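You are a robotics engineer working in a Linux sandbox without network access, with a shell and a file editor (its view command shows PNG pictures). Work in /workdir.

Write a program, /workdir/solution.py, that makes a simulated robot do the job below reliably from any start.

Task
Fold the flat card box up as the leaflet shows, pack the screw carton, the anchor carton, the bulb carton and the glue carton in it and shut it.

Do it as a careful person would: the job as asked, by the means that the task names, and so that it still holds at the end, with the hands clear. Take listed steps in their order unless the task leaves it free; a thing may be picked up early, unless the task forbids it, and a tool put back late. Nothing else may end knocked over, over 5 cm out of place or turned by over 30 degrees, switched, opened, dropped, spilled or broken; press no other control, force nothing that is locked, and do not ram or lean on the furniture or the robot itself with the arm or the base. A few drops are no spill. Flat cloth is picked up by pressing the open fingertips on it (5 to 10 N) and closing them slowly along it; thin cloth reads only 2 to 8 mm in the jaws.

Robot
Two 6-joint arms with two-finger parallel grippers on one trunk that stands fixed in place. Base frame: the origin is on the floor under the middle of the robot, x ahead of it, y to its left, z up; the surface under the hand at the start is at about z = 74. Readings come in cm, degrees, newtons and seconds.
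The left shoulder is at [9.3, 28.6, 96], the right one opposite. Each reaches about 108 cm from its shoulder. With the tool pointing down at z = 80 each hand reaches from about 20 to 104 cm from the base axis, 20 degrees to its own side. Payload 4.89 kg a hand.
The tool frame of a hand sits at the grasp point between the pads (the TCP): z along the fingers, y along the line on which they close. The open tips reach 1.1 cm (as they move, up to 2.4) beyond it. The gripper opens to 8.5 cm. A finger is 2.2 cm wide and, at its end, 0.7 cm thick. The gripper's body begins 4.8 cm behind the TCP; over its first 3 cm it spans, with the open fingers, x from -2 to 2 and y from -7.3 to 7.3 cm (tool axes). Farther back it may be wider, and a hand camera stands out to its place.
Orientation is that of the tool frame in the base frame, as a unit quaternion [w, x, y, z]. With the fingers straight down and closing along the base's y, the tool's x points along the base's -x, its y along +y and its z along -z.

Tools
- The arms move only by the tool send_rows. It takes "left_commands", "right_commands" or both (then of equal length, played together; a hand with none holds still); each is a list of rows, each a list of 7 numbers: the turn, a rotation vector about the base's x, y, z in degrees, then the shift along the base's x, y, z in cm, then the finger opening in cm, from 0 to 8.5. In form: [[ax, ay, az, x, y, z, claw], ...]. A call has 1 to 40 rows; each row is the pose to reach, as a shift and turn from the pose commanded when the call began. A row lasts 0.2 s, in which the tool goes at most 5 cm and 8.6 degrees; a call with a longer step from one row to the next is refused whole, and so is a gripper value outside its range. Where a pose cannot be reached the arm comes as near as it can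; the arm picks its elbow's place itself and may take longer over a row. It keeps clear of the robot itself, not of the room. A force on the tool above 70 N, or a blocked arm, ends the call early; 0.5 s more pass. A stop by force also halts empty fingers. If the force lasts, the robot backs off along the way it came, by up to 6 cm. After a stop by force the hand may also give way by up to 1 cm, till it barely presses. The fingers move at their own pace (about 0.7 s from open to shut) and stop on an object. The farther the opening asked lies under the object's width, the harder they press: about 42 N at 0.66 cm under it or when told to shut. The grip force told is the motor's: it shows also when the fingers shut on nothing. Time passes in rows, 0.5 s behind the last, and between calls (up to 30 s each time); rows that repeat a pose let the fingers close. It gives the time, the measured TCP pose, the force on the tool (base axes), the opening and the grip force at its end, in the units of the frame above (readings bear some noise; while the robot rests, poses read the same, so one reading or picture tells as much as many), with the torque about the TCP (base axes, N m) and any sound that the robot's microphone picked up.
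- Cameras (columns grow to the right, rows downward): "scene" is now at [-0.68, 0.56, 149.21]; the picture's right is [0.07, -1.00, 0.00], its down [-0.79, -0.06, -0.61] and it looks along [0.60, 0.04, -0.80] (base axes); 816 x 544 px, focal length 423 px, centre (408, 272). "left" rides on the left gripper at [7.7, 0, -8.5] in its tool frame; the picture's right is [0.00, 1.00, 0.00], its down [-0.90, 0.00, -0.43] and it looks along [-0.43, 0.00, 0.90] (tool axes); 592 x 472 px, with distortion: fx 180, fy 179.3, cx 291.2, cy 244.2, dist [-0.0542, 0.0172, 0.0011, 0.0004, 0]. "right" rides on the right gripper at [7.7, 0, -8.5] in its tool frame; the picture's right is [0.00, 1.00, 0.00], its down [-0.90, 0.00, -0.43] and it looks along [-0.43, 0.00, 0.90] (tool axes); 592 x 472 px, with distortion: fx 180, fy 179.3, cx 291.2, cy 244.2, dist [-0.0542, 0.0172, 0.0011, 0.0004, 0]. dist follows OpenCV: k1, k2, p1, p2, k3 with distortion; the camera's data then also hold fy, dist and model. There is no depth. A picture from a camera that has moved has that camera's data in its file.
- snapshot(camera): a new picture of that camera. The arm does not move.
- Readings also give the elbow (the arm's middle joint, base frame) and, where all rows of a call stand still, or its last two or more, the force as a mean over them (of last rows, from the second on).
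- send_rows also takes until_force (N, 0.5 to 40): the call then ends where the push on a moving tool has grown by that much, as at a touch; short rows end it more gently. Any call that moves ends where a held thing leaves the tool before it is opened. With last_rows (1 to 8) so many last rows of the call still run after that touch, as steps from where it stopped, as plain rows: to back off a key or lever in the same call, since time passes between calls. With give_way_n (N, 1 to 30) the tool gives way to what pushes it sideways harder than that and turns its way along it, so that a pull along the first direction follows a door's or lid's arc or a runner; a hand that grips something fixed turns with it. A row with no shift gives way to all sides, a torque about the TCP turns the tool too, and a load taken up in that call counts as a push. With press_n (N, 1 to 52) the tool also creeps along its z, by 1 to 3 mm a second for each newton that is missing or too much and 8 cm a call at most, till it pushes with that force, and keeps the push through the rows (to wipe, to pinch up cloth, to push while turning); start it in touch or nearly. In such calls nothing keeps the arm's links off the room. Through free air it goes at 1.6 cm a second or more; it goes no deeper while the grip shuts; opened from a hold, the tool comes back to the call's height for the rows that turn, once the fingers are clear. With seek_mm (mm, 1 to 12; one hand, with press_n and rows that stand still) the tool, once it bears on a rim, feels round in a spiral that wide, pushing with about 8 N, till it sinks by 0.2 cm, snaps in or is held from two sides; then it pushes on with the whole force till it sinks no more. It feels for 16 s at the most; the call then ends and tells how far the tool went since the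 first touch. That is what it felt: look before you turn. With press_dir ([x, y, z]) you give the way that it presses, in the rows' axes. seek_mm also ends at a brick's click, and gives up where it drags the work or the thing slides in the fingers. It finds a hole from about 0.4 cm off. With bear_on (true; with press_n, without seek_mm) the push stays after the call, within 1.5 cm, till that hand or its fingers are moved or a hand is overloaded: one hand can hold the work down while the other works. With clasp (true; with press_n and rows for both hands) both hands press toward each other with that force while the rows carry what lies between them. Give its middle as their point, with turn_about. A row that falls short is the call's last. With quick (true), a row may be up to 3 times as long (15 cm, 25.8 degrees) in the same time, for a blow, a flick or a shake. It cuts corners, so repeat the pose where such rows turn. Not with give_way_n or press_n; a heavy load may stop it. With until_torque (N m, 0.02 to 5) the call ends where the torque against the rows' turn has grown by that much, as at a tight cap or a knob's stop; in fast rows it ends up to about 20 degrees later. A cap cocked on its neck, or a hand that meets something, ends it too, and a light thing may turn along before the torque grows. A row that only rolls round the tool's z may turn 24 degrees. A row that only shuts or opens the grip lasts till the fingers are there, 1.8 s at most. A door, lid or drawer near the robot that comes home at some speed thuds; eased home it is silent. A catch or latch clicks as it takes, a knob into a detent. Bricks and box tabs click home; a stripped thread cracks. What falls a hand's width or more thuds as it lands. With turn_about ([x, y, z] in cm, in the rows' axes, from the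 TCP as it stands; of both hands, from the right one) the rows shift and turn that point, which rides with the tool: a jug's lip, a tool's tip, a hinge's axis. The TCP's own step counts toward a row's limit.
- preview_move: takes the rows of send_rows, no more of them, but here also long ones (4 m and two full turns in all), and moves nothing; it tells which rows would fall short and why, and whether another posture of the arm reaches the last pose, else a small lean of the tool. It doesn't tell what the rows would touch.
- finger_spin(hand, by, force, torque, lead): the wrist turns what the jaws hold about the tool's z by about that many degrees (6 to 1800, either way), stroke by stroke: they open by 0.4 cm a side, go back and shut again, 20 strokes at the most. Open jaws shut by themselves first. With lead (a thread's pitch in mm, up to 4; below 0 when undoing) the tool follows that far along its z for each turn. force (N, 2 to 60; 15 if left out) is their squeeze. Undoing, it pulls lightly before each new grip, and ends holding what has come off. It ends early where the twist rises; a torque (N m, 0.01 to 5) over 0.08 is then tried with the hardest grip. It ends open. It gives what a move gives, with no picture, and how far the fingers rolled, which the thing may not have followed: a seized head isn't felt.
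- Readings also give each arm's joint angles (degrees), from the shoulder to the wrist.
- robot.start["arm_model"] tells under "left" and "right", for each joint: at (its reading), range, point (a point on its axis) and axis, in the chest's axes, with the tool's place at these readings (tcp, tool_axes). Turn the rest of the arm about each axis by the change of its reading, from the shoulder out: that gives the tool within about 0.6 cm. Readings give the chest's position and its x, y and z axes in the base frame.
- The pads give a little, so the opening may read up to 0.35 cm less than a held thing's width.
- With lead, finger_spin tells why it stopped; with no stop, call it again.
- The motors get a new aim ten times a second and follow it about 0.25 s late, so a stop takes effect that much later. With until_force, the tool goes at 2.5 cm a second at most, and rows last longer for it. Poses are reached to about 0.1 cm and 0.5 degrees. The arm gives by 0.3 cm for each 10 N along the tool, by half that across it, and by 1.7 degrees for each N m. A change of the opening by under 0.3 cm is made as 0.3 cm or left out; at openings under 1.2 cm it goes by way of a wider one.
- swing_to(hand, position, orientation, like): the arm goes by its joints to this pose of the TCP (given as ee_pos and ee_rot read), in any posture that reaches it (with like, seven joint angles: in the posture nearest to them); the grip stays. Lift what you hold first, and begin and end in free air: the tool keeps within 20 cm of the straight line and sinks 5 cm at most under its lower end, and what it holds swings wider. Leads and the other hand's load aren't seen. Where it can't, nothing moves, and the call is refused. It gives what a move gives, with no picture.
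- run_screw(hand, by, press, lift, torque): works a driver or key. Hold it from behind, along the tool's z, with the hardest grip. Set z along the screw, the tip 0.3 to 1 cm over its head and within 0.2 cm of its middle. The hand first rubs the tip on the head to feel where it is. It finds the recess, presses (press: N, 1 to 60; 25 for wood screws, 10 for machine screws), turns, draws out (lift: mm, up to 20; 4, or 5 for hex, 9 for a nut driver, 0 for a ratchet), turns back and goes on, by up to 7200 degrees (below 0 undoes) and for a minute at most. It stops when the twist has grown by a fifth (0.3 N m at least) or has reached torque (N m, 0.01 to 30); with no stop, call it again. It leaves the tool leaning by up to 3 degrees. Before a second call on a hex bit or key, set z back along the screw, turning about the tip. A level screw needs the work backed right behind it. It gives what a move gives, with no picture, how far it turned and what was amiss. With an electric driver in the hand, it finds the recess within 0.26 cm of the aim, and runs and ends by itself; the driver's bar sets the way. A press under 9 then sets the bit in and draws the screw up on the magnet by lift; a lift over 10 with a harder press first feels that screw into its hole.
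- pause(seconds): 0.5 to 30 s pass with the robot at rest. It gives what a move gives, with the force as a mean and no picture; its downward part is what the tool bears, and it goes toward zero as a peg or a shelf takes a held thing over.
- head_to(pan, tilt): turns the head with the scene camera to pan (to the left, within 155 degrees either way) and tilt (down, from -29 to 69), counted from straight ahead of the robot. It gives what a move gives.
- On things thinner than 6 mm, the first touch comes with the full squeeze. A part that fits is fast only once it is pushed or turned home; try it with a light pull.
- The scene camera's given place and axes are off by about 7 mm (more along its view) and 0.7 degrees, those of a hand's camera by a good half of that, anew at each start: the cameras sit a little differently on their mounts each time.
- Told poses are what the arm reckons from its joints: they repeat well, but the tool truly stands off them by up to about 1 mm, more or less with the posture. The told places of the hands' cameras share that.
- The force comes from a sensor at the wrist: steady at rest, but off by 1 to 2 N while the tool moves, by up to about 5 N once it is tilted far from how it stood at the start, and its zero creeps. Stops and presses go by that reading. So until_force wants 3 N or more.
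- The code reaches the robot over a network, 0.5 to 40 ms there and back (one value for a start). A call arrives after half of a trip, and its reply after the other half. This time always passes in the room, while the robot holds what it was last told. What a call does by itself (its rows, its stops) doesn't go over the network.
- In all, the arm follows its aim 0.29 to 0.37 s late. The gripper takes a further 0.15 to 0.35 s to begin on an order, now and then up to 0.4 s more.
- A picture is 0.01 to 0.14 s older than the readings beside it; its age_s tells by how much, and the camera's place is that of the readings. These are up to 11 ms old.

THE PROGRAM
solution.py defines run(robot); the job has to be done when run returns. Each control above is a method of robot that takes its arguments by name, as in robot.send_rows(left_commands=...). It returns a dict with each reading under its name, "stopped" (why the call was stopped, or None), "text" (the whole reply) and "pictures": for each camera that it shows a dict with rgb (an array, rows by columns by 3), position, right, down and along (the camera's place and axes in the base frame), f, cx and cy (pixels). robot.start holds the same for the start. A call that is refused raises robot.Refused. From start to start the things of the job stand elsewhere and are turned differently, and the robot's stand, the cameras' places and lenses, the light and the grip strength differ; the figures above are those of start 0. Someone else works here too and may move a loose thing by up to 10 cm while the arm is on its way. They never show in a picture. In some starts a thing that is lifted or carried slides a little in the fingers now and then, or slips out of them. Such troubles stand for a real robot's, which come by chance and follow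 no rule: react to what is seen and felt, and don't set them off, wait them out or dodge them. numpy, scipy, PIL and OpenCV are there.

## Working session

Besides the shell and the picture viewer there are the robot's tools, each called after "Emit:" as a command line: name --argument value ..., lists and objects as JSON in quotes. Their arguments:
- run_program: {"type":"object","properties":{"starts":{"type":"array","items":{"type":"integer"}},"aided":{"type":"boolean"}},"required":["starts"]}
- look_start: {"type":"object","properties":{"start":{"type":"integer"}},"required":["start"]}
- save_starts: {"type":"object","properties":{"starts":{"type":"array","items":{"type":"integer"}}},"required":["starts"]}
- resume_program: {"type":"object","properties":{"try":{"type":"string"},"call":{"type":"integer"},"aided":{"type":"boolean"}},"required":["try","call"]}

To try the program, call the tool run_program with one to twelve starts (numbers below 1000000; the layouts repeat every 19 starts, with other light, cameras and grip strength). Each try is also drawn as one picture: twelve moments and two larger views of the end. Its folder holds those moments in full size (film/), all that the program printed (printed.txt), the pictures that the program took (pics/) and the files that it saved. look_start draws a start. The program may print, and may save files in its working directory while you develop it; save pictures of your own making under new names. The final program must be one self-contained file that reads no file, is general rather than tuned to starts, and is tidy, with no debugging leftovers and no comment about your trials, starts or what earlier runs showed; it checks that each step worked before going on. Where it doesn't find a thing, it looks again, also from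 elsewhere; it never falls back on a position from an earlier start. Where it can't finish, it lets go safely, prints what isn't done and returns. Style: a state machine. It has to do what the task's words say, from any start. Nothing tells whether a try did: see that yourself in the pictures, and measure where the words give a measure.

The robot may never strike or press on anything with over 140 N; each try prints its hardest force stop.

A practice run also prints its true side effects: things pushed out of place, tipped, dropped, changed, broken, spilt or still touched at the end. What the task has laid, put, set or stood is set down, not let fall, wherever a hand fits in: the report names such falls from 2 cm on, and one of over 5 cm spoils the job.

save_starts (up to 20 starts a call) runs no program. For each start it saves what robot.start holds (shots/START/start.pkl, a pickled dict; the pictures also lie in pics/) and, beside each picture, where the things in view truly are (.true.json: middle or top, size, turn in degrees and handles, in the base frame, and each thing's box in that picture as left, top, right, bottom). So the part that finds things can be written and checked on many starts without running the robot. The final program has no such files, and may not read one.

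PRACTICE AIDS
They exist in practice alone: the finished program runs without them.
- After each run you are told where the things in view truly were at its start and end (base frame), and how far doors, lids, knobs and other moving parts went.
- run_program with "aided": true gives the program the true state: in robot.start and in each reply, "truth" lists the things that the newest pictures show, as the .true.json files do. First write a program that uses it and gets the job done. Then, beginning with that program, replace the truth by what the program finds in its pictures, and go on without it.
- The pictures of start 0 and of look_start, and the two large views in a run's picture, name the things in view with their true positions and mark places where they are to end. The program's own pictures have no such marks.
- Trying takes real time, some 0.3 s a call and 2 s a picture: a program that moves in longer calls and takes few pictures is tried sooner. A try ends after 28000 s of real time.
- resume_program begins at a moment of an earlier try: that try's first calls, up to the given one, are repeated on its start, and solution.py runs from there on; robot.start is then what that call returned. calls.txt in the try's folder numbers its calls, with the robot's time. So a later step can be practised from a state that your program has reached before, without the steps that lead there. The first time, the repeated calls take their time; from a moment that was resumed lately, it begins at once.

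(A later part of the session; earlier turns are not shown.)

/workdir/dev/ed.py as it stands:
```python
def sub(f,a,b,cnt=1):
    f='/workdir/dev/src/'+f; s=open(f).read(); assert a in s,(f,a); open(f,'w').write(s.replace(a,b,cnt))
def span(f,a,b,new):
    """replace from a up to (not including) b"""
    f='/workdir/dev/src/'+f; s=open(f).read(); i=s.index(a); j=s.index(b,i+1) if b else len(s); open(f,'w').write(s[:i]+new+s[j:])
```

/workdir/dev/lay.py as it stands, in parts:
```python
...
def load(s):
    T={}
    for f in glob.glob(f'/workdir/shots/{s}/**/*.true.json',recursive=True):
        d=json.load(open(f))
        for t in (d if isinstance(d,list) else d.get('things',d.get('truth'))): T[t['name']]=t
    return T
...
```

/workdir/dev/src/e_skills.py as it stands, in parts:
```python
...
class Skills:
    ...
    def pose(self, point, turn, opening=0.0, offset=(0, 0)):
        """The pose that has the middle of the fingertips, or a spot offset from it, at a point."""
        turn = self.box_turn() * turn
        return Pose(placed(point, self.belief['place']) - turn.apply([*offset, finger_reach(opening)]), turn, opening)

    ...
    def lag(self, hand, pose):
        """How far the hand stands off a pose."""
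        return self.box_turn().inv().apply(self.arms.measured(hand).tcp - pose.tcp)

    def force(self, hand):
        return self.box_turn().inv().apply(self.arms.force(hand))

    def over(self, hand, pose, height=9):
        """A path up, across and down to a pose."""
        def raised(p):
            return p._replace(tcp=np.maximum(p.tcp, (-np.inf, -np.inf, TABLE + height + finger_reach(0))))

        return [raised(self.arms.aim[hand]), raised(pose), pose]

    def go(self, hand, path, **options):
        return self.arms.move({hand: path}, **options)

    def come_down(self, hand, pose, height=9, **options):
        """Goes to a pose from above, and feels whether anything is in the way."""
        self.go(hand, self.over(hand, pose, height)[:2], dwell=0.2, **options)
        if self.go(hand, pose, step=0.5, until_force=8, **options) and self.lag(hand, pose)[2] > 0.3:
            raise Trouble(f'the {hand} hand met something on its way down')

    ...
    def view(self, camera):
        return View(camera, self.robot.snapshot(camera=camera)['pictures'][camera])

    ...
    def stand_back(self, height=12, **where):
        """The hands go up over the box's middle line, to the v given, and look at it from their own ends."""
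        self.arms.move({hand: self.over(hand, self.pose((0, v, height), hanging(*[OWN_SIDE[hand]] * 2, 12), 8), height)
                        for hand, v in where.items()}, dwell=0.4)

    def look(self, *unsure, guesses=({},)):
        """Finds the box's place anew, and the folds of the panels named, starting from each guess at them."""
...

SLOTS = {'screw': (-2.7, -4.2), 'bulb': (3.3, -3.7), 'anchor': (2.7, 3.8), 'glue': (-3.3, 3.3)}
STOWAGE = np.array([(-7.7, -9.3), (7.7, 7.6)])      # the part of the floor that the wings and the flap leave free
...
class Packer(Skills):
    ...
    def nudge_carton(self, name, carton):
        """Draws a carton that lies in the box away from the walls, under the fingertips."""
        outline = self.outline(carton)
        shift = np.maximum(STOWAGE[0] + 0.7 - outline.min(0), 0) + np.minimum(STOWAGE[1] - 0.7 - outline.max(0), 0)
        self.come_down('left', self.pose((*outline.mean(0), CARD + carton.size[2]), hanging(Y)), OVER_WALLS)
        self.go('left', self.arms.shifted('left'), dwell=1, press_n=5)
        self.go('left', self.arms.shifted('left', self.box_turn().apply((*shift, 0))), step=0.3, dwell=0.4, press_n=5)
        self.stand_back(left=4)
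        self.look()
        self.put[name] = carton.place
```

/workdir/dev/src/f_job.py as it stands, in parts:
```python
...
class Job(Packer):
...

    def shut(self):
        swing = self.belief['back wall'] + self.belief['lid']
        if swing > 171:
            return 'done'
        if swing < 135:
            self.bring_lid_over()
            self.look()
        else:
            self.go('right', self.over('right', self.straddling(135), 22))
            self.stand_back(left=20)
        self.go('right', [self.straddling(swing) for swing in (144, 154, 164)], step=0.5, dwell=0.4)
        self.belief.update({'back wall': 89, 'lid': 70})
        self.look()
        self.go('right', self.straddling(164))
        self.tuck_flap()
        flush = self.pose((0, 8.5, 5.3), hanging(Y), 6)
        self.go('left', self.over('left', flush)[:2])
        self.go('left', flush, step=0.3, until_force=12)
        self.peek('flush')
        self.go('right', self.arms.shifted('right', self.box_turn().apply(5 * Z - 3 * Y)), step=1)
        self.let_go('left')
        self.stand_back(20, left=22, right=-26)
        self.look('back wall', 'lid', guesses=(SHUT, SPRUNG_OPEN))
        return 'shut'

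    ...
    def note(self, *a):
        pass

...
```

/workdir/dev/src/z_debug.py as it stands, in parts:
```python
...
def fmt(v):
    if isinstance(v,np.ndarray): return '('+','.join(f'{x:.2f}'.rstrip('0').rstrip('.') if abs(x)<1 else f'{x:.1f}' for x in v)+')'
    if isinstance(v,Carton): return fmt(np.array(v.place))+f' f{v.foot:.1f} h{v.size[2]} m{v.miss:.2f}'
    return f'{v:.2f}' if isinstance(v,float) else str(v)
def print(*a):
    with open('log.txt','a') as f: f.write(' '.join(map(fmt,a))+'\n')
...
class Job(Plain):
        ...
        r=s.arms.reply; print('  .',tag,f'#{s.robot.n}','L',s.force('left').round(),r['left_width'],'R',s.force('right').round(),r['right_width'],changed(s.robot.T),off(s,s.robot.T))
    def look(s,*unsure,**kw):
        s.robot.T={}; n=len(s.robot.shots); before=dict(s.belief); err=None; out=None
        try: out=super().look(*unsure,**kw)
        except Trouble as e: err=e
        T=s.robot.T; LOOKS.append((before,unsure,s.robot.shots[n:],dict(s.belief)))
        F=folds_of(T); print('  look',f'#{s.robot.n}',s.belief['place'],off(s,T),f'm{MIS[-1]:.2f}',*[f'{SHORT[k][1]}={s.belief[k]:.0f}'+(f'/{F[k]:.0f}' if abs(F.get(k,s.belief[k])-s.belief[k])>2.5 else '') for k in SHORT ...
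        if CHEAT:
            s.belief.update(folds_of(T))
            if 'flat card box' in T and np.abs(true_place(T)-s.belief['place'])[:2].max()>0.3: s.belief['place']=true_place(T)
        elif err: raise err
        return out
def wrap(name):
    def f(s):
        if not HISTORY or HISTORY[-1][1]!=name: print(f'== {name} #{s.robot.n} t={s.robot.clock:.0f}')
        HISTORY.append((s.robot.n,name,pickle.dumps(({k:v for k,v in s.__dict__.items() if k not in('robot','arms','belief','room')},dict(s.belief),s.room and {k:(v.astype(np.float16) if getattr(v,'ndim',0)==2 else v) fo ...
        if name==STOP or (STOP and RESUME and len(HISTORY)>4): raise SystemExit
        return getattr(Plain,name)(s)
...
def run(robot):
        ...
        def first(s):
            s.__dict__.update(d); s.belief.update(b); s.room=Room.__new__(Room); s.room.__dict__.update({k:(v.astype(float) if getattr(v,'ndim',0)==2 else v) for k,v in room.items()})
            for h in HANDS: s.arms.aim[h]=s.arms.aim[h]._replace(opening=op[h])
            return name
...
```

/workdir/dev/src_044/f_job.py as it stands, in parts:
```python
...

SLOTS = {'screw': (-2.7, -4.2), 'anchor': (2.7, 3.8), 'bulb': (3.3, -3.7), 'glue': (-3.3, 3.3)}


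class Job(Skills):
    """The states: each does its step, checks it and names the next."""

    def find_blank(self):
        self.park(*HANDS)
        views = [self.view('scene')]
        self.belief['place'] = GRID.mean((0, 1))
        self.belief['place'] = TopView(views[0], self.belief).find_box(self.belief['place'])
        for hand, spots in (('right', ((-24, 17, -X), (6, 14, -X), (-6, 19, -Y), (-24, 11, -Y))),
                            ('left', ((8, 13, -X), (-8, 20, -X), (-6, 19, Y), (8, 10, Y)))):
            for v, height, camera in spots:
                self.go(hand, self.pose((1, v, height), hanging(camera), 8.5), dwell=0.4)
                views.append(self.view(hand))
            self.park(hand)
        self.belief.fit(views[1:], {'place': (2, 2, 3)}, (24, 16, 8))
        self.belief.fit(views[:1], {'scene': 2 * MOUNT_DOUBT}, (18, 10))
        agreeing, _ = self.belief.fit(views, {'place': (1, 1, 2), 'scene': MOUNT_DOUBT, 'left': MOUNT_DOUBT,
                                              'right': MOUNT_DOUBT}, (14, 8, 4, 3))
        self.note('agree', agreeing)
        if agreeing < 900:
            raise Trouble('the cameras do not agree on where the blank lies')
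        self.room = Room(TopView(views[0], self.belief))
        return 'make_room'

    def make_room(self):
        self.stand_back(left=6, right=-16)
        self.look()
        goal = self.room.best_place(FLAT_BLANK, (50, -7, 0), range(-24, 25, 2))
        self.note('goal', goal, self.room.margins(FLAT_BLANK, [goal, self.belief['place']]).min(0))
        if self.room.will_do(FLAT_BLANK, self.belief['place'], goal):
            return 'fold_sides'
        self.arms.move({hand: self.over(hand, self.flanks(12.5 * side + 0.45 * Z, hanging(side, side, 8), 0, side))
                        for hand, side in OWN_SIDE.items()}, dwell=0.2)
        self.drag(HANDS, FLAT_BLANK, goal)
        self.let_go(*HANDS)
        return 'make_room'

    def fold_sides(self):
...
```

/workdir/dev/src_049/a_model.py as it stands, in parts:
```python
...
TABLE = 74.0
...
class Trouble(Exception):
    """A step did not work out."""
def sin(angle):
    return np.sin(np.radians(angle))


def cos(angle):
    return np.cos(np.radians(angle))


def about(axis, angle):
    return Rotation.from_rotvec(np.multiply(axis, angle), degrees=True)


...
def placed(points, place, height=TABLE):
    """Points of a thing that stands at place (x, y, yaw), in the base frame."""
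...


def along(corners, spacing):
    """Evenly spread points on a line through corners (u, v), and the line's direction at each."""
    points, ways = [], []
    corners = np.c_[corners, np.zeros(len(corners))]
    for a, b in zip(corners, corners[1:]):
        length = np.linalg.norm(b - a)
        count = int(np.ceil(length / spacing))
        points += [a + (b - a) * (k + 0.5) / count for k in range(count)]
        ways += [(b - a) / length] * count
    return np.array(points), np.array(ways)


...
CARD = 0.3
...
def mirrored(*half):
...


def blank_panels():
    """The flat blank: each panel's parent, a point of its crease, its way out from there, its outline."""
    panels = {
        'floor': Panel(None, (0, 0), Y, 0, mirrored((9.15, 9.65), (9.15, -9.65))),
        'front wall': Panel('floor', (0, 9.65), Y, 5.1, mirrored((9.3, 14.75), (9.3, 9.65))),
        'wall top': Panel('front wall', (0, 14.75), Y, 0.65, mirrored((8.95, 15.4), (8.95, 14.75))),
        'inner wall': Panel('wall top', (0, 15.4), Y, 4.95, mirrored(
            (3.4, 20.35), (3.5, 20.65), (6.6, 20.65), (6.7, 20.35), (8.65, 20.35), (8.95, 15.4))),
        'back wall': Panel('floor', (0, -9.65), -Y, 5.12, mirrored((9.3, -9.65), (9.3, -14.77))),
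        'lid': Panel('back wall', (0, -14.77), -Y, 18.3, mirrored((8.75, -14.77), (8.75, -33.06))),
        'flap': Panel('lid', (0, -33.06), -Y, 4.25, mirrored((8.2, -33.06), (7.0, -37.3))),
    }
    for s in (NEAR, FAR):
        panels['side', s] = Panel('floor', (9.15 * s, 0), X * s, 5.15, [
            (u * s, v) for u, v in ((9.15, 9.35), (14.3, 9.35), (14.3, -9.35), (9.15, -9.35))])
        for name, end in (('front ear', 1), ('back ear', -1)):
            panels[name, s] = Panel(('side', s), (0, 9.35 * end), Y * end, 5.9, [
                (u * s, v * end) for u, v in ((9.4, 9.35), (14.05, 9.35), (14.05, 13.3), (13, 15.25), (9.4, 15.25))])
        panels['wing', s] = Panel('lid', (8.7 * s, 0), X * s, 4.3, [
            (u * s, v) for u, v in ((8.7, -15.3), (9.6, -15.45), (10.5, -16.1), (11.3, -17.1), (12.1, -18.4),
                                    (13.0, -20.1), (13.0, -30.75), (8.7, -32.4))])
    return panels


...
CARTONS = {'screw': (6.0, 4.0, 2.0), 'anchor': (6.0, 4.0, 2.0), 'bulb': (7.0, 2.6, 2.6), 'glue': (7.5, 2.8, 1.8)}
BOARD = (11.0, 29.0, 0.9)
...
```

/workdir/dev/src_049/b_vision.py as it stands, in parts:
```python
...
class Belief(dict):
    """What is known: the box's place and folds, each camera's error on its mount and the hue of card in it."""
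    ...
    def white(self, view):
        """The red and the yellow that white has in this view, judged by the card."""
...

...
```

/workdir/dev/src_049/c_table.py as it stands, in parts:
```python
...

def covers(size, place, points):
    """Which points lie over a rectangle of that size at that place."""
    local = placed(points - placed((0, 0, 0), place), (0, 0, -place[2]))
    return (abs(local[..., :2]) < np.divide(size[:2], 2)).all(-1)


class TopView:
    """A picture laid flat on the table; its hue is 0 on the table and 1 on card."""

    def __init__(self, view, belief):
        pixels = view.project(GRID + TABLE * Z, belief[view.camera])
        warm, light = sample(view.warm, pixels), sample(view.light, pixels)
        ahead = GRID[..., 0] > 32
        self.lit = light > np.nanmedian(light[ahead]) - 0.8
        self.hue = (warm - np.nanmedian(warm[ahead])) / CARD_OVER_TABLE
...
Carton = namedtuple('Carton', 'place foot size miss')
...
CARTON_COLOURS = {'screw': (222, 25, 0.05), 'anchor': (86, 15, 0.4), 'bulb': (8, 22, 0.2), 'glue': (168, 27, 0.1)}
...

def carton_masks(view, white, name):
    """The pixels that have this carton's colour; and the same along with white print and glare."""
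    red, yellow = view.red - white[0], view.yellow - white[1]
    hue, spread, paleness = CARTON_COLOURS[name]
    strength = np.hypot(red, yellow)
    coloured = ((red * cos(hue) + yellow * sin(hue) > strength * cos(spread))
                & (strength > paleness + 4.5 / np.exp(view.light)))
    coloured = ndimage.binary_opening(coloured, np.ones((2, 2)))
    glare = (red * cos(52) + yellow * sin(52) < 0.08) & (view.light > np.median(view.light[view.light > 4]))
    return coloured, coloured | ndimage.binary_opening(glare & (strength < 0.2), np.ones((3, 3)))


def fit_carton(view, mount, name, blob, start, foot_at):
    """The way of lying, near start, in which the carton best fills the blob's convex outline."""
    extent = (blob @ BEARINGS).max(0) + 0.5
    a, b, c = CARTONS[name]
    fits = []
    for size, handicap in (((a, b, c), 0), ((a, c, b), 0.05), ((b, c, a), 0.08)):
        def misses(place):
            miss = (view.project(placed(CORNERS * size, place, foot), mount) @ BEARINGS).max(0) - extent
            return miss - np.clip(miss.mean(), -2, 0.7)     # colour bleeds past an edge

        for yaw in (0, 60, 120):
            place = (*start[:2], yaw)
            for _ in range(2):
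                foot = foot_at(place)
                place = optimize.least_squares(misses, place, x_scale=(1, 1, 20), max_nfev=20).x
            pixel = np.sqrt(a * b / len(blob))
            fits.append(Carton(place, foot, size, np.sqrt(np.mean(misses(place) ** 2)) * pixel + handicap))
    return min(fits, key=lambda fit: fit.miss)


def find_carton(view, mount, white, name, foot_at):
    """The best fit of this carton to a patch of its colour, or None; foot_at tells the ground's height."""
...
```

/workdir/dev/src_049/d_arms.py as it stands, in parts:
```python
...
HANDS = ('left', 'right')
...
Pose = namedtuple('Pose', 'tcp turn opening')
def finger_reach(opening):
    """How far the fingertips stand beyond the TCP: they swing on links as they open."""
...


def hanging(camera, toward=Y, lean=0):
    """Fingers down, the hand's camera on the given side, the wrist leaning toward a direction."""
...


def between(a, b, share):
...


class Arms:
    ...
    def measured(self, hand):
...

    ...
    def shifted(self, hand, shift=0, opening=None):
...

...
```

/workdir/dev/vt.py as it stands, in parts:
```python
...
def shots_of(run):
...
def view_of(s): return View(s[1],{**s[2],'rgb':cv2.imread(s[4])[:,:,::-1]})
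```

```bash
cd /workdir/dev; cat vt.py; cat t6.py; python - <<'E'
from vt import *
B,S,_=shots_of('055_start198'); print([(s[0],s[1][0]) for s in S if 560<s[0]<582])
B,S,_=shots_of('049_start204'); print([(s[0],s[1][0]) for s in S if s[0]>250][:40])
E
```

```text
import pickle,glob,time
for f in sorted(glob.glob('/workdir/dev/src/[a-y]_*.py')): exec(compile(open(f).read(),f,'exec'))
def draw(B,v,span=3,sc=1.5):
    im=cv2.resize(np.ascontiguousarray(v.picture['rgb'][:,:,::-1]),None,fx=sc,fy=sc,interpolation=cv2.INTER_CUBIC)
    P=lambda p:tuple(((p+0.5)*sc-0.5).round().astype(int).tolist())
    for p in v.project(B.edge_points()[1],B[v.camera]): cv2.circle(im,P(p),0,(255,0,0),-1)
    for p in B.match_outline(v,span)[2]: cv2.circle(im,P(p),1,(0,255,0),-1)
    return im
def tile(ims,cols,out='/workdir/dev/m.png'):
    H=max(i.shape[0] for i in ims);W=max(i.shape[1] for i in ims)
    ims=[cv2.copyMakeBorder(i,0,H-i.shape[0],0,W-i.shape[1],0) for i in ims]
    while len(ims)%cols: ims.append(ims[0]*0)
    cv2.imwrite(out,np.vstack([np.hstack(ims[i:i+cols]) for i in range(0,len(ims),cols)]))
np.set_printoptions(precision=2,suppress=True,linewidth=200)
def true_place(truth):
    T={t['name']:t for t in truth}; b=T['flat card box']; yaw=(b['yaw']+360)%360-180
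    M={'left side':(9.15,0),'right side':(-9.15,0),'front wall':(0,9.65),'back wall':(0,-9.65)}
    if abs(T.get('flat card box back wall',{'now':9})['now'])<.5: M['lid']=(0,-14.77)
    if 'lid' in M and abs(T.get('flat card box lid',{'now':9})['now'])<.5: M['lid flap']=(0,-33.06)
    A=[(0,0)];B=[b['centre'][:2]]
    for k,m in M.items():
        if 'flat card box '+k in T: A.append(m);B.append(T['flat card box '+k]['pivot'][:2])
    A=np.array(A,float);B=np.array(B,float)
    if len(A)>2:
        a=A-A.mean(0);bb=B-B.mean(0); yaw=np.degrees(np.arctan2((a[:,0]*bb[:,1]-a[:,1]*bb[:,0]).sum(),(a*bb).sum()))
    return np.r_[B.mean(0)-placed([*A.mean(0),0],(0,0,yaw))[:2],yaw]
import os,re
_z=open('/workdir/dev/src/z_debug.py').read(); exec(_z[_z.index('SHORT ='):_z.index('def print')]); exec(_z[_z.index('def true_place'):_z.index('class Spy')].replace('true_place','true_place_T')); exec(_z[_z.index('def folds_of'):_z.index('def changed')])
def looks(run):
    """yields before, unsure, views, true belief"""
    d=glob.glob(f'/workdir/runs/{run}*')[0]; LOOKS,STATES,shots=pickle.load(open(d+'/dev.pkl','rb'))
    files=sorted(glob.glob(d+'/pics/*.png'),key=lambda f:int(os.path.basename(f).split('_')[0]))[-len(shots):]; F={s[0]:f for s,f in zip(shots,files)}
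    HUE={}
    for before,unsure,ss,after in LOOKS:
        V=[];T={}
        for n,c,p,tr in ss:
            assert c in F[n]; V.append(View(c,{**p,'rgb':cv2.imread(F[n])[:,:,::-1]})); T.update({t['name']:t for t in tr})
        B=Belief(); B.update(after)
        for n,c,p,tr in shots:
            if n<=ss[-1][0]: B.update(folds_of({t['name']:t for t in tr}))
        if 'flat card box' in T: B['place']=true_place_T(T)
        A=Belief(); A.update(before)
        if not HUE: HUE.update({('hue',v.camera):B.card_hue(v) for v in V})
        A.update(HUE); B.update(HUE)
        yield ss[-1][0],A,unsure,V,B
def shots_of(run):
    d=glob.glob(f'/workdir/runs/{run}*')[0]; LOOKS,STATES,shots=pickle.load(open(d+'/dev.pkl','rb'))
    files=sorted(glob.glob(d+'/pics/*.png'),key=lambda f:int(os.path.basename(f).split('_')[0]))[-len(shots):]
    return LOOKS[-1][3],[(n,c,p,tr,f) for (n,c,p,tr),f in zip(shots,files)],STATES
def view_of(s): return View(s[1],{**s[2],'rgb':cv2.imread(s[4])[:,:,::-1]})
from vt import *
import sys
for run in sys.argv[1:]:
    L=pickle.load(open(glob.glob(f'/workdir/runs/{run}*')[0]+'/dev.pkl','rb')); st=pickle.loads(L[1][1][2]); B0=Belief(st[1]); board=st[2]['board']
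    B,S,_=shots_of(run); W=B0.white(view_of(S[8])); print(run,W); out={}
    for s in S[9:]:
        if s[1]!='left': continue
        v=None
        for t in s[3]:
            name=t['name'].split()[0]
            if name not in CARTONS or np.linalg.norm((np.array(t['centre'])-s[2]['position'])[:2])>16: continue
            if len(out.get(name,[]))>9 and name!='screw': continue
            v=v or view_of(s); c=find_carton(v,B['left'],W,name,lambda p:t['centre'][2]-CARTONS[name][2]/2)
            out.setdefault(name,[]).append(f"{s[0]}:"+(f"m{c.miss:.2f}/e{np.linalg.norm(c.place[:2]-t['centre'][:2]):.1f}/{(c.place[2]-t['yaw']+90)%180-90:.0f}" if c else '-'))
    for k,o in out.items(): print(' ',k,*o)
[(566, 'l'), (568, 'l'), (570, 'l'), (572, 'l'), (574, 'l'), (579, 's'), (580, 'l'), (581, 'r')]
[(252, 'l'), (254, 'l'), (256, 'l'), (261, 's'), (262, 'l'), (263, 'r'), (269, 'l'), (271, 'l'), (273, 'l'), (275, 'l'), (277, 'l'), (284, 's'), (286, 's'), (287, 'l'), (288, 'r'), (290, 'l'), (292, 'l'), (294, 'l'), (301, 's'), (303, 's'), (304, 'l'), (305, 'r'), (307, 'l'), (309, 'l'), (311, 'l'), (318, 's'), (320, 's'), (321, 'l'), (322, 'r'), (324, 'l'), (326, 'l'), (328, 'l'), (335, 's'), (337, 's'), (338, 'l'), (339, 'r'), (341, 'l'), (343, 'l'), (345, 'l'), (352, 's')]
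```

```bash
cd /workdir/dev; ./P 3 0.7 055_start198:570,572,574 049_start204:271,273,277
```

```text
(no output)
```

View /workdir/dev/m.png

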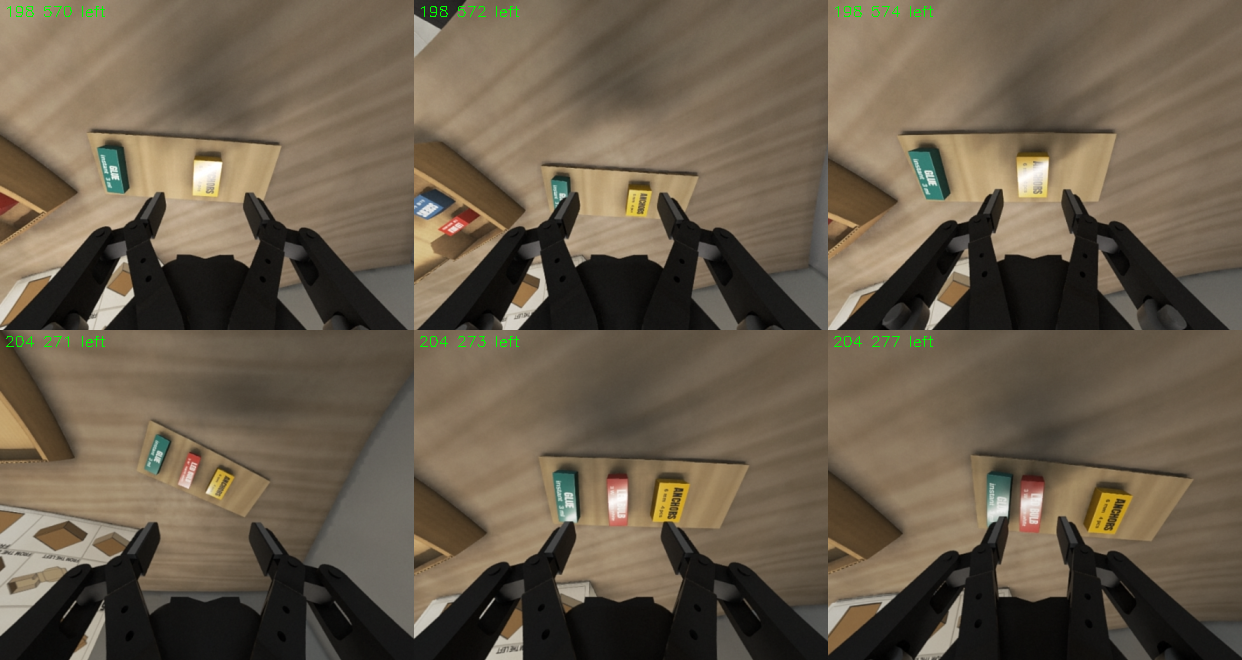

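```bash
cd /workdir/dev
cat > t7.py <<'E'
"""carton fits in all pack views of runs, for the old and the new masks"""
from vt import *
import sys
from multiprocessing import Pool
old=carton_masks
def new(view, white, name):
    a,b=old(view,white,name)
    red, yellow = view.red - white[0], view.yellow - white[1]
    hue, spread, paleness = CARTON_COLOURS[name]
    strength = np.hypot(red, yellow)
    pale=(red * cos(hue) + yellow * sin(hue) > strength * cos(spread+10))&(view.light>np.median(view.light[view.light>4])+0.3)
    return a,b,b|ndimage.binary_opening(pale,np.ones((2,2)))
def job(run):
    global carton_masks
    L=pickle.load(open(f'/workdir/runs/{run}/dev.pkl','rb')); packs=[h for h in L[1] if h[1]=='pack']
    if not packs: return run
    st=pickle.loads(packs[0][2]); W=st[0]['white']; board=st[2]['board']; B=Belief(st[1]); _,S,_=shots_of(run)
    g=lambda p: TABLE+CARD if covers((18.3,19.3),B['place'],placed((0,0,0),p)) else TABLE+0.9*covers(BOARD,board,placed((0,0,0),p))
    rec={}
    for s in S:
        if s[1]!='left' or not packs[0][0]<s[0]<=packs[-1][0] or s[2]['position'][2]>99 or any(t[0]==s[0]+1 for t in S): continue
        v=view_of(s)
        for name in CARTONS:
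            r=[]
            for f in (old,new):
                find_carton.__globals__['carton_masks']=f; r.append(find_carton(v,B['left'],W,name,g))
            if r[1] and np.linalg.norm(r[1].place[:2]-np.array(s[2]['position'])[:2])<13: rec.setdefault(name,[]).append((s[0],*r))
    out=[]; n=0
    for name,rs in rec.items():
        for k,a,b in rs:
            n+=1
            near=[c.place for _,_,c in rs if c.miss<0.15 and np.linalg.norm((c.place-b.place)[:2])<2.5]
            e=np.linalg.norm((np.median(near,0)-b.place)[:2]) if near else 9
            if not a or a.miss>0.25 or b.miss>0.25 or e>0.35: out.append(f"{name[0]}{k}:{a.miss if a else 9:.2f}>{b.miss:.2f}/e{e:.1f}")
    return f'{run} n{n} '+' '.join(out)
runs=[os.path.basename(d) for a in sys.argv[1:] for d in sorted(glob.glob(f'/workdir/runs/{a}*'))]
for l in Pool(4).map(job,runs): print(l[:330])
E
nproc; time python t7.py 048 049 055
```

```text
2
048_start0 n20 a328:0.29>0.29/e0.2
048_start12 n21 a297:0.51>0.04/e0.0 a301:0.28>0.03/e0.0
048_start3 n20 a351:0.45>0.19/e0.2
048_start5 n20 a335:0.51>0.09/e0.1 a341:0.75>0.06/e0.0
048_start6 n20 s291:0.19>0.19/e9.0 s293:0.18>0.18/e9.0 s306:0.16>0.16/e9.0 s325:0.18>0.18/e9.0 a293:0.29>0.29/e0.2 a310:0.36>0.28/e0.2 a312:0.43>0.22/e0.2 a363:0.58>0.12/e0.1
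048_start7 n21 s306:0.15>0.15/e9.0 s325:0.15>0.15/e9.0 a293:0.28>0.28/e0.3 a329:0.31>0.10/e0.1 a333:0.38>0.06/e0.1
049_start191 n21 a291:0.89>0.04/e0.1
049_start192 n20 a286:0.30>0.30/e0.3 a356:0.28>0.09/e0.1
049_start194 n20 a351:1.02>0.14/e0.1
049_start198
049_start199 n20 a283:0.29>0.29/e0.3 a300:0.37>0.04/e0.1
049_start200 n20 s282:0.16>0.16/e9.0 s284:0.16>0.16/e9.0 a284:0.39>0.39/e0.4 a354:0.41>0.14/e0.1
049_start201 n20 a278:0.26>0.24/e0.1
049_start203 n20 a329:0.51>0.11/e0.0
049_start204 n50 a256:0.33>0.26/e0.3 a415:2.55>0.06/e0.0 g277:0.42>0.42/e0.3 g294:0.50>0.50/e0.4 g311:0.40>0.40/e0.3 g328:0.37>0.37/e0.3 g345:0.48>0.48/e0.4 g362:0.47>0.47/e0.4 g379:0.48>0.48/e0.6 g394:0.09>0.09/e0.9 g396:0.35>0.35/e1.2 g432:0.07>0.07/e0.8 g434:0.08>0.08/e0.9
049_start205 n20 a284:0.31>0.31/e0.2 a301:1.05>0.15/e0.2 a303:0.37>0.18/e0.2
049_start207 n20 s248:0.17>0.17/e9.0 s250:0.19>0.19/e9.0 s263:0.17>0.17/e9.0 s282:0.18>0.18/e9.0 a320:0.33>0.17/e0.2
049_start208 n20 
055_start198 n21 a534:0.30>0.25/e0.4 a570:1.48>0.10/e0.2 a574:1.33>0.06/e0.1 g587:0.89>0.89/e1.4
real	2m17.674s
user	4m22.202s
sys	0m4.880s
```

```bash
cd /workdir/dev
python - <<'E'
from ed import *
span('c_table.py','def carton_masks','def fit_carton','''def carton_masks(view, white, name):
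    """The pixels that have this carton's colour; the same with white print; and those with its sheen too."""
    red, yellow = view.red - white[0], view.yellow - white[1]
    hue, spread, paleness = CARTON_COLOURS[name]
    strength, toward = np.hypot(red, yellow), red * cos(hue) + yellow * sin(hue)
    bright = view.light - np.median(view.light[view.light > 4])
    coloured = (toward > strength * cos(spread)) & (strength > paleness + 4.5 / np.exp(view.light))
    printed = (red * cos(52) + yellow * sin(52) < 0.08) & (bright > 0) & (strength < 0.2)
    sheen = (toward > strength * cos(spread + 10)) & (bright > 0.3)
    return np.logical_or.accumulate([ndimage.binary_opening(mask, np.ones((speck, speck)))
                                     for mask, speck in ((coloured, 2), (printed, 3), (sheen, 2))])


''')
span('c_table.py','def covers','class TopView','''def covers(size, place, points):
    """Which points lie over a rectangle of that size at that place."""
    return (abs(seen_from(place, points)) < np.divide(size[:2], 2)).all(-1)


''')
sub('a_model.py','def along(','''def seen_from(place, points):
    """How far base-frame points lie ahead of a place and to its left."""
    return placed(points - placed((0, 0, 0), place), (0, 0, -place[2]))[..., :2]


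def along(''')
sub('a_model.py','def blank_panels','''def rectangle(half_width, back, front):
    """Points round a rectangle that reaches from -half_width to half_width in u, and from back to front in v."""
    return along(mirrored((half_width, back), (half_width, front)) + [(half_width, back)], 0.5)[0]


def blank_panels''')
span('e_skills.py','SLOTS = {',None,'''SLOTS = {'screw': (-2.7, -4.2), 'anchor': (2.7, 3.8), 'bulb': (3.3, -3.7), 'glue': (-3.3, 3.3)}
STOWAGE = np.array([(-7.7, -9.3), (7.7, 7.6)])      # the part of the floor that the wings and the flap leave free
WALL_ZONE = np.r_[rectangle(7.4, -8.4, 7.5), rectangle(10.9, -11.4, 11.4)]      # too near a wall for the gripper
VIEWPOINTS = ((0, 0, 9), (-7, 0, 11), (0, 8, 11), (-7, 8, 14), (0, -6, 16), (-12, 0, 18))
OVER_WALLS = 7.5
CLEAR_OUTLINE = 0.3     # cm by which a carton's outline may miss its picture


def outline(carton):
    return placed(rectangle(carton.size[0] / 2, -carton.size[1] / 2, carton.size[1] / 2), carton.place)


def apart(place, other):
    return np.linalg.norm((place - other)[:2])


class Packer(Skills):
    """The left hand finds the cartons, takes them and sets them down in the box."""

    def __init__(self, robot):
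        super().__init__(robot)
        self.white = None       # in the left hand's camera
        self.lying = {}         # how each loose carton lay when it was last seen or let go
        self.put = set()        # the cartons that the hand has set down in the box
        self.stowed = {}        # the outlines, in the box frame, of those that were then seen to lie well

    def in_box(self, place):
        return covers((18.3, 19.3), self.belief['place'], placed((0, 0, 0), place))

    def ground(self, place):
        if self.in_box(place):
            return TABLE + CARD
        return TABLE + BOARD[2] * covers(BOARD, self.room.board, placed((0, 0, 0), place))

    def accept(self, name, carton):
        """Counts a carton as packed if the lid can shut over it as it lies. Tells whether it can."""
        points = seen_from(self.belief['place'], outline(carton))
        if ((points > STOWAGE[0]) & (points < STOWAGE[1])).all() and carton.size[2] < 4.5:
            self.stowed[name] = np.c_[points, np.zeros(len(points))]
            del self.lying[name]
        return name in self.stowed

    def roomy_place(self, name, size, liked, beside):
        """The nearest place, on the liked one's ground, that leaves the fingers so much room beside a carton."""
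        taken = ([placed(points, self.belief['place']) for points in (WALL_ZONE, *self.stowed.values())]
                 + [outline(carton) for other, carton in self.lying.items() if other != name])
        shifts = np.mgrid[-9:9.1:0.25, -9:9.1:0.25, 0:1].reshape(3, -1).T
        ahead, aside = abs(shifts[:, None, :2] - seen_from(liked, np.vstack(taken))).T
        free = ((ahead > size[0] / 2 + 0.3) | (aside > size[1] / 2 + np.where(ahead < 2, beside, 0.3))).all(0)
        places = (np.r_[placed(shift, liked)[:2], liked[2]] for shift in sorted(shifts[free], key=np.linalg.norm))
        return next((place for place in places if self.ground(place) == self.ground(liked)), None)

    @staticmethod
    def across(place, height, opening):
        """The pose with the fingertips at this height, across the width of a carton at a place."""
        camera = about(Z, place[2]).apply(X)
        turn = hanging(camera * np.sign(camera @ (Y - X / 2)))
        return Pose(placed((0, 0, finger_reach(opening)), place, height), turn, opening)

    def see(self, name, place, height, opening=8):
        """Looks for a carton from over a place; from near by, it also notes how the other loose ones lie."""
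        self.go('left', self.over('left', self.across(place, TABLE + height, opening), OVER_WALLS), dwell=0.4)
        view = self.view('left')
        seen = {other: find_carton(view, self.belief['left'], self.white, other, self.ground)
                for other in SLOTS if other == name or height < 10 and other not in self.stowed}
        self.lying.update({other: carton for other, carton in seen.items()
                           if carton and carton.miss < 0.2 and apart(carton.place, place) < 10})
        self.note(name, seen[name])
        return seen[name]

    def sightings(self, name):
        """Rough places of a carton: where it last lay, then what shows from high over the table."""
        if name in self.lying:
            yield self.lying.pop(name).place
        for x, y, _ in (self.room.board, self.belief['place'], (40, 25, 0), (65, 25, 0)):
            carton = self.see(name, (x, y, 0), 20)
            if carton:
                yield carton.place

    def locate(self, name):
        """Looks at a carton from near by, and from other sides if its outline is not clear."""
        for place in self.sightings(name):
            for x, y, height in VIEWPOINTS:
                carton = self.see(name, place + (x, y, 0), height)
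                if carton and carton.miss < CLEAR_OUTLINE and apart(carton.place, place) < 12:
                    self.lying[name] = carton
                    return carton
        raise Trouble(f'the {name} carton is not to be seen')

    def close_in(self, name, carton):
        """Takes a last look at a carton from just above it, and follows it if it lies elsewhere."""
        for _ in range(3):
            aimed, seen = carton, self.see(name, carton.place, max(6.5, carton.size[2] + 2.5))
            if seen and seen.miss < CLEAR_OUTLINE:
                carton = seen
            if apart(carton.place, aimed.place) < 1.5:
                break
        return carton

    def gripping(self, width):
        return self.arms.reply['left_grip_force'] > 1.5 and abs(self.arms.measured('left').opening - width) < 0.5

    def set_down(self, pose, leeway):
        """Lowers the carton in the hand till it bears, at most leeway over this pose, and lets go of it."""
        self.go('left', self.over('left', pose, OVER_WALLS)[:2], step=2, dwell=0.4, carrying=True)
        for height, step in ((1.2, 0.5), (-0.6, 0.15)):
            if self.go('left', pose._replace(tcp=pose.tcp + height * Z), step=step, until_force=4, carrying=True):
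                break
        self.note('down', self.lag('left', pose), self.arms.reply['left_width'], self.arms.reply['left_grip_force'], self.force('left'))
        if self.lag('left', pose)[2] > leeway:
            raise Trouble('the carton met something on its way down')
        self.go('left', self.arms.shifted('left', opening=pose.opening + 1.1), dwell=0.8)

    def move_carton(self, name, carton):
        """Takes a carton and sets it down in its slot, or where it lay if that goes wrong."""
        width, box = carton.size[1], self.belief['place']
        place = self.roomy_place(name, carton.size, np.r_[placed((*SLOTS[name], 0), box)[:2], box[2] + 90], 2)
        if place is None:
            raise Trouble(f'there is no room left for the {name} carton')
        slot = (*seen_from(box, placed((0, 0, 0), place)), CARD + 0.35)
        taken = self.across(carton.place, carton.foot + 0.35, width - 0.3)

        def goal():
            return self.pose(slot, hanging(Y), taken.opening)

        self.come_down('left', self.across(carton.place, carton.foot + 0.35, width + 2.2), 6)
        self.go('left', taken, step=0.3, dwell=0.8)
        self.note('grip', self.arms.reply['left_width'], self.arms.reply['left_grip_force'])
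        if not self.gripping(width):
            raise Trouble(f'the fingers missed the {name} carton')
        self.put.discard(name)
        del self.lying[name]
        try:
            self.go('left', self.over('left', goal(), OVER_WALLS)[:2], step=2, dwell=0.4, carrying=True)
            self.look()
            self.set_down(goal(), 1.2)
        except Trouble:
            if self.gripping(width):
                self.set_down(taken, 4)
            raise
        self.put.add(name)
        self.lying[name] = carton._replace(place=np.r_[goal().tcp[:2], self.belief['place'][2] + 90])

    def nudge_carton(self, name, carton):
        """Draws a carton, under the fingertips, to where the fingers get beside it."""
        place = self.roomy_place(name, carton.size, carton.place, 3)
        if place is None:
            raise Trouble(f'there is no room to take the {name} carton')
        self.come_down('left', self.across(carton.place, carton.foot + carton.size[2] + 0.3, 0), OVER_WALLS)
        self.go('left', self.arms.shifted('left'), dwell=1.6, press_n=4)
        self.note('nudge', place - carton.place, self.force('left'))
        self.go('left', self.arms.shifted('left', (place - carton.place) * (1, 1, 0)), step=0.3, dwell=0.4, press_n=4)
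        self.note('nudged', self.force('left'))
        self.lying[name] = carton._replace(place=place)
        if self.in_box(place):
            self.stand_back(left=4)
            self.look()


''')
span('f_job.py',"        outline = self.outline(carton)","    def shut(self)",'''        if name in self.put and self.accept(name, carton):
            return 'pack'
        carton = self.close_in(name, carton)
        place = self.roomy_place(name, carton.size, carton.place, 2.5)
        if place is not None and apart(place, carton.place) < 0.1:
            self.move_carton(name, carton)
        elif not self.accept(name, carton):
            self.nudge_carton(name, carton)
        return 'pack'

''')
E
python - <<'E'
import pickle
print([(h[0],h[1]) for h in pickle.load(open('/workdir/runs/049_start204/dev.pkl','rb'))[1] if h[1]=='pack'][:4])
E
cat > x/conv.py <<'E'
def exp(s):
    s.put=set(); s.lying={}; s.stowed={k:np.c_[v,np.zeros(len(v))] for k,v in s.stowed.items()}
    if ORDER:
        for k in ORDER: SLOTS[k]=SLOTS.pop(k)
    return 'pack'
ORDER=['screw','bulb','anchor','glue']
E
python build.py resume=049_start204:pack:2 exp=conv
```

```text
[(250, 'pack'), (267, 'pack'), (269, 'pack'), (288, 'pack')]
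resume /workdir/runs/049_start204 call 269
```

Emit:
resume_program --try "049_start204" --call 269 --aided true

```text
start 204: the program ran to its end; ended at 643 s after 12 calls; force stops 0; side effects: fk bulb is still touched; picture: runs/058_start204/film.png
truly, at the start (base frame, cm): flat card box middle [57.0, -13.6, 74.1], turned -177.0 degrees; screw carton middle [70.0, 38.0, 75.9], turned -28.0 degrees; flat card box inside top [57.0, -13.8, 74.3], turned -177.0 degrees; anchor carton middle [66.9, 31.5, 75.9], turned -25.0 degrees; bulb carton middle [63.9, 24.9, 76.2], turned -22.0 degrees; glue carton middle [60.8, 18.4, 75.8], turned -28.0 degrees; flat card box front wall middle [56.5, -1.4, 74.1], turned to -0.0 degrees (shut 90.0, open 0.0); flat card box right side middle [45.3, -14.2, 74.1], turned to 0.0 degrees (shut 90.0, open 0.0); goods board middle [65.4, 28.2, 74.4], turned -25.0 degrees; flat card box wall top middle [56.3, 1.5, 74.1], turned to -0.0 degrees (shut 90.0, open 0.0); flat card box right front ear middle [44.8, -1.9, 74.1], turned to -0.0 degrees (shut 90.0, open 0.0); flat card box left side middle [68.7, -13.1, 74.1], turned to 0.0 degrees (shut 90.0, open 0.0); flat card box inner wall middle [56.2, 4.3, 74.1], turned to -0.0 degrees (shut 90.0, open 0.0); flat card box back wall middle [57.6, -25.8, 74.1], turned to -0.0 degrees (shut 90.0, open 0.0); flat card box left front ear middle [68.1, -0.9, 74.1], turned to -0.0 degrees (shut 90.0, open 0.0); flat card box right back ear middle [45.9, -26.3, 74.1], turned to 0.0 degrees (shut 90.0, open 0.0)
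truly, at the end (base frame, cm): flat card box middle [52.7, -11.5, 74.1], turned -177.0 degrees; screw carton middle [50.2, -15.7, 75.3], turned -86.0 degrees; flat card box inside top [52.7, -11.7, 74.3], turned -177.0 degrees; anchor carton middle [66.9, 31.5, 75.9], turned -25.0 degrees; bulb carton middle [63.1, 23.9, 76.2], turned -23.0 degrees; glue carton middle [60.8, 18.4, 75.8], turned -28.0 degrees; goods board middle [65.4, 28.2, 74.4], turned -25.0 degrees; flat card box lid flap middle [54.4, -42.7, 85.6], turned to 63.9 degrees (shut 90.0, open 0.0); flat card box lid middle [53.9, -34.2, 79.9], turned to -1.7 degrees (shut 90.0, open 0.0); flat card box left lid wing middle [62.4, -33.2, 81.9], turned to 95.5 degrees (shut 90.0, open 0.0); flat card box right lid wing middle [45.4, -34.2, 81.9], turned to 95.0 degrees (shut 90.0, open 0.0); flat card box front wall middle [52.1, -1.8, 76.7], turned to 89.4 degrees (shut 90.0, open 0.0); flat card box wall top middle [52.1, -2.2, 79.2], turned to 91.0 degrees (shut 90.0, open 0.0); flat card box inner wall middle [52.1, -2.5, 76.7], turned to 88.2 degrees (shut 90.0, open 0.0); flat card box left side middle [61.8, -11.0, 76.7], turned to 89.9 degrees (shut 90.0, open 0.0); flat card box back wall middle [53.3, -23.5, 75.2], turned to 24.9 degrees (shut 90.0, open 0.0)
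truly, parts that move: flat card box front wall turns from 90 (shut) to 0 (open) degrees: -0 at the start, -0 to 90.5 on the way, 89.4 at the end; flat card box right side turns from 90 (shut) to 0 (open) degrees: 0 at the start, 0 to 158.2 on the way, 90 at the end; flat card box wall top turns from 90 (shut) to 0 (open) degrees: -0 at the start, -0 to 97.8 on the way, 91 at the end; flat card box right front ear turns from 90 (shut) to 0 (open) degrees: -0 at the start, -69.8 to 153.3 on the way, 89.6 at the end; flat card box left side turns from 90 (shut) to 0 (open) degrees: 0 at the start, 0 to 157.9 on the way, 89.9 at the end; flat card box inner wall turns from 90 (shut) to 0 (open) degrees: -0 at the start, -0 to 110.9 on the way, 88.2 at the end; flat card box back wall turns from 90 (shut) to 0 (open) degrees: -0 at the start, -0 to 90.5 on the way, 24.9 at the end; flat card box left front ear turns from 90 (shut) to 0 (open) degrees: -0 at the start, -68.6 to 155.8 on the way, 89.6 at the end
```

```bash
cd /workdir/dev; ./L | cut -c1-140 | head -50
```

```text
13:54:48
##### 058_start204
== pack #269 t=0
   bulb (63.9,25,157.7) f74.9 h2.6 m0.06
   bulb (63.9,24.9,157.5) f74.9 h2.6 m0.05
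   bulb (62.4,22.3,156.9) f74.9 h2.6 m0.03
   bulb (62.5,22.3,-23.2) f74.9 h2.6 m0.04
   nudge (0.69,1.6,0) (0.12,0.39,2.6)
   nudged (-1.8,-0.49,5.3)
^^^^^^^^^^^^^^^^^^^^^^^^^^^^^^^^^^^^^^^^^^^^^^^^^^^^^^^^^^^^^^^^^^^^^^^^^^^^^^^^^^^^^^^^^^^^^^^^^^^^^^^^^^^^^^^^^^^^^^^^^^^^^^^^^^^^^^^^^^^^
_pickle.PicklingError: Can't pickle <class '<run_path>.Carton'>: import of module '<run_path>' failed

END #281 t=642
```

```bash
cd /workdir/dev
python - <<'E'
from ed import *
sub('z_debug.py',"({k:v for k,v in s.__dict__.items() if k not in('robot','arms','belief','room')}","({k:({a:tuple(b) for a,b in v.items()} if k=='lying' else v) for k,v in s.__dict__.items() if k not in('robot','arms','belief','room')}")
sub('z_debug.py',"            for h in HANDS: s.arms.aim[h]","            s.lying={a:Carton(*b) for a,b in s.lying.items()}\n            for h in HANDS: s.arms.aim[h]")
sub('z_debug.py',"    def look(s,*unsure,**kw):",'''    def go(s,hand,path,**kw):
        if kw.get('carrying') and DROPS and isinstance(path,list) and np.linalg.norm(path[0].tcp-path[1].tcp)>12:
            k=DROPS.pop(0)
            if k>=0:
                super().go(hand,[path[0],between(path[0],path[1],k)],**kw); w=s.arms.aim[hand].opening
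                super().go(hand,s.arms.shifted(hand,opening=w+1.2),dwell=0.8); super().go(hand,s.arms.shifted(hand,opening=w),dwell=0.4)
                raise Trouble(f'forced drop {k} at {fmt(seen_from(s.belief["place"],s.arms.aim[hand].tcp))}')
        return super().go(hand,path,**kw)
    def look(s,*unsure,**kw):''')
E
sed -i "s/s+=f\"\\\\nCHEAT=/s+=f\"\\\\nDROPS=[{A.get('drops','')}]; CHEAT=/" build.py; grep -n DROPS build.py | cut -c1-80
python build.py resume=049_start204:pack:2 exp=conv drops=0.5,-1,1,-1,0.0,0.72
```

```text
13:    s+=f"\nDROPS=[{A.get('drops','')}]; CHEAT={'cheat' in A}; PEEK={'peek' in
resume /workdir/runs/049_start204 call 269
```

Emit:
resume_program --try "049_start204" --call 269 --aided true

```text
start 204: the program ran to its end; ended at 890 s after 147 calls; force stops 0; side effects: fk anchors was dropped, not set down; anchor carton was let fall 7 cm into its place; picture: runs/059_start204/film.png
truly, at the start (base frame, cm): flat card box middle [57.0, -13.6, 74.1], turned -177.0 degrees; screw carton middle [70.0, 38.0, 75.9], turned -28.0 degrees; flat card box inside top [57.0, -13.8, 74.3], turned -177.0 degrees; anchor carton middle [66.9, 31.5, 75.9], turned -25.0 degrees; bulb carton middle [63.9, 24.9, 76.2], turned -22.0 degrees; glue carton middle [60.8, 18.4, 75.8], turned -28.0 degrees; flat card box front wall middle [56.5, -1.4, 74.1], turned to -0.0 degrees (shut 90.0, open 0.0); flat card box right side middle [45.3, -14.2, 74.1], turned to 0.0 degrees (shut 90.0, open 0.0); goods board middle [65.4, 28.2, 74.4], turned -25.0 degrees; flat card box wall top middle [56.3, 1.5, 74.1], turned to -0.0 degrees (shut 90.0, open 0.0); flat card box right front ear middle [44.8, -1.9, 74.1], turned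 to -0.0 degrees (shut 90.0, open 0.0); flat card box left side middle [68.7, -13.1, 74.1], turned to 0.0 degrees (shut 90.0, open 0.0); flat card box inner wall middle [56.2, 4.3, 74.1], turned to -0.0 degrees (shut 90.0, open 0.0); flat card box back wall middle [57.6, -25.8, 74.1], turned to -0.0 degrees (shut 90.0, open 0.0); flat card box left front ear middle [68.1, -0.9, 74.1], turned to -0.0 degrees (shut 90.0, open 0.0); flat card box right back ear middle [45.9, -26.3, 74.1], turned to 0.0 degrees (shut 90.0, open 0.0)
truly, at the end (base frame, cm): flat card box back wall middle [53.2, -19.6, 76.7], turned to 87.5 degrees (shut 90.0, open 0.0); goods board middle [65.4, 28.2, 74.4], turned -25.0 degrees; flat card box right lid wing middle [44.0, -10.8, 77.2], turned to 94.4 degrees (shut 90.0, open 0.0)
truly, parts that move: flat card box front wall turns from 90 (shut) to 0 (open) degrees: -0 at the start, -0 to 90 on the way, 89.4 at the end; flat card box right side turns from 90 (shut) to 0 (open) degrees: 0 at the start, 0 to 90 on the way, 90 at the end; flat card box wall top turns from 90 (shut) to 0 (open) degrees: -0 at the start, -0 to 91 on the way, 91 at the end; flat card box right front ear turns from 90 (shut) to 0 (open) degrees: -0 at the start, -0 to -0 on the way, -0 at the end; flat card box left side turns from 90 (shut) to 0 (open) degrees: 0 at the start, 0 to 89.9 on the way, 89.9 at the end; flat card box inner wall turns from 90 (shut) to 0 (open) degrees: -0 at the start, -0 to 88.2 on the way, 88.2 at the end; flat card box back wall turns from 90 (shut) to 0 (open) degrees: -0 at the start, -0 to 90.5 on the way, 87.5 at the end; flat card box left front ear turns from 90 (shut) to 0 (open) degrees: -0 at the start, -0 to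 -0 on the way, -0 at the end
```

```bash
cd /workdir/dev; ./L | cut -c1-120 | grep -v -E "^==|down \(" | head -100
```

```text
13:59:37
##### 059_start204
   bulb (63.9,25,157.9) f74.9 h2.6 m0.05
   bulb (64,24.9,157.3) f74.9 h2.6 m0.04
   bulb (62.4,22.2,157.1) f74.9 h2.6 m0.03
   bulb (62.5,22.3,-23.5) f74.9 h2.6 m0.04
   nudge (0.7,1.6,0) (-0.29,0.22,5.1)
   nudged (-0,-1.8,3.6)
   bulb (63.1,23.8,-23.7) f74.9 h2.6 m0.06
   bulb (63.2,23.9,-23.2) f74.9 h2.6 m0.03
   grip 2.57 6.90
Setback in packing the four cartons: forced drop 0.5 at (7.9,15.5)
  look #300 (52.6,-11.3,3.5) off(0.05,-0.2,-0.26) m0.03 BW=23 W+=96 W-=95 LF=60/64 
   bulb (59.7,4.5,125.6) f74.0 h2.6 m0.05
   bulb (59.6,4.5,-55.2) f74.0 h2.6 m0.06
   bulb (59.7,4.5,125) f74.0 h2.6 m0.05
   nudge (0.2,0.14,0) (0.59,-0.14,4.4)
   nudged (1,-1.3,2.4)
   bulb (59.8,4.6,124.3) f74.0 h2.6 m0.05
   bulb (59.9,4.6,-55) f74.0 h2.6 m0.05
   grip 2.57 8.70
  look #321 (52.6,-11.4,3.4) m0.08 
   bulb (56.2,-15,94.4) f74.3 h2.6 m0.06
   anchor (67.1,31.4,154.3) f74.9 h2.0 m0.04
   anchor (67.1,31.4,-25.9) f74.9 h2.0 m0.05
   grip 3.96 8.60
Setback in packing the four cartons: forced drop 1 at (2.7,3.8)
  look #346 (52.6,-11.3,3.4) m0.03 
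   anchor (56,-8.6,129.4) f74.3 h2.0 m2.04
   anchor (55.2,-7.3,93.6) f74.3 h2.0 m0.06
   anchor (55.1,-7.4,94.1) f74.3 h2.0 m0.10
   grip 3.96 7.40
  look #359 (52.7,-11.4,3.4) m0.04 
   anchor (55.1,-7.5,94.7) f74.3 h2.0 m0.08
   glue (60.9,18.4,151.6) f74.9 h1.8 m0.08
   glue (60.9,18.5,-28.3) f74.9 h1.8 m0.06
   grip 2.76 7.60
  look #376 (52.6,-11.4,3.4) m0.04 
   glue (49.2,-8.6,94.4) f74.3 h1.8 m0.04
  look #393 (52.6,-10.7,3.9) off(-0.03,-0.18,-0.42) m0.06 
  look #397 (52.6,-9.9,3.7) m0.06 
  look #412 (52.5,-9.8,3.6) m0.03 BW=86 LID=91 
The box is folded, packed and shut.
END #416 t=890
```

```bash
cd /workdir/dev
python - <<'E'
from ed import *
sub('e_skills.py','''size, liked, beside):
        """The nearest place, on the liked one's ground, that leaves the fingers so much room beside a carton."""''','''size, liked, around, beside):
        """The nearest place on the liked one's ground with so much room around a carton, and for fingers beside it."""''')
sub('e_skills.py',"size[0] / 2 + 0.3) | (aside > size[1] / 2 + np.where(ahead < 2, beside, 0.3))","size[0] / 2 + around) | (aside > size[1] / 2 + np.where(ahead < 2, beside, around))")
sub('e_skills.py',"box[2] + 90], 2)","box[2] + 90], 0.3, 2)")
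sub('e_skills.py',"carton.place, 3)","carton.place, 0.5, 3)")
sub('f_job.py',"carton.place, 2.5)","carton.place, 0, 2.5)")
E
python build.py resume=049_start204:pack:2 exp=conv drops=0.69,0,0.86,0.6,0.84
```

```text
resume /workdir/runs/049_start204 call 269
```

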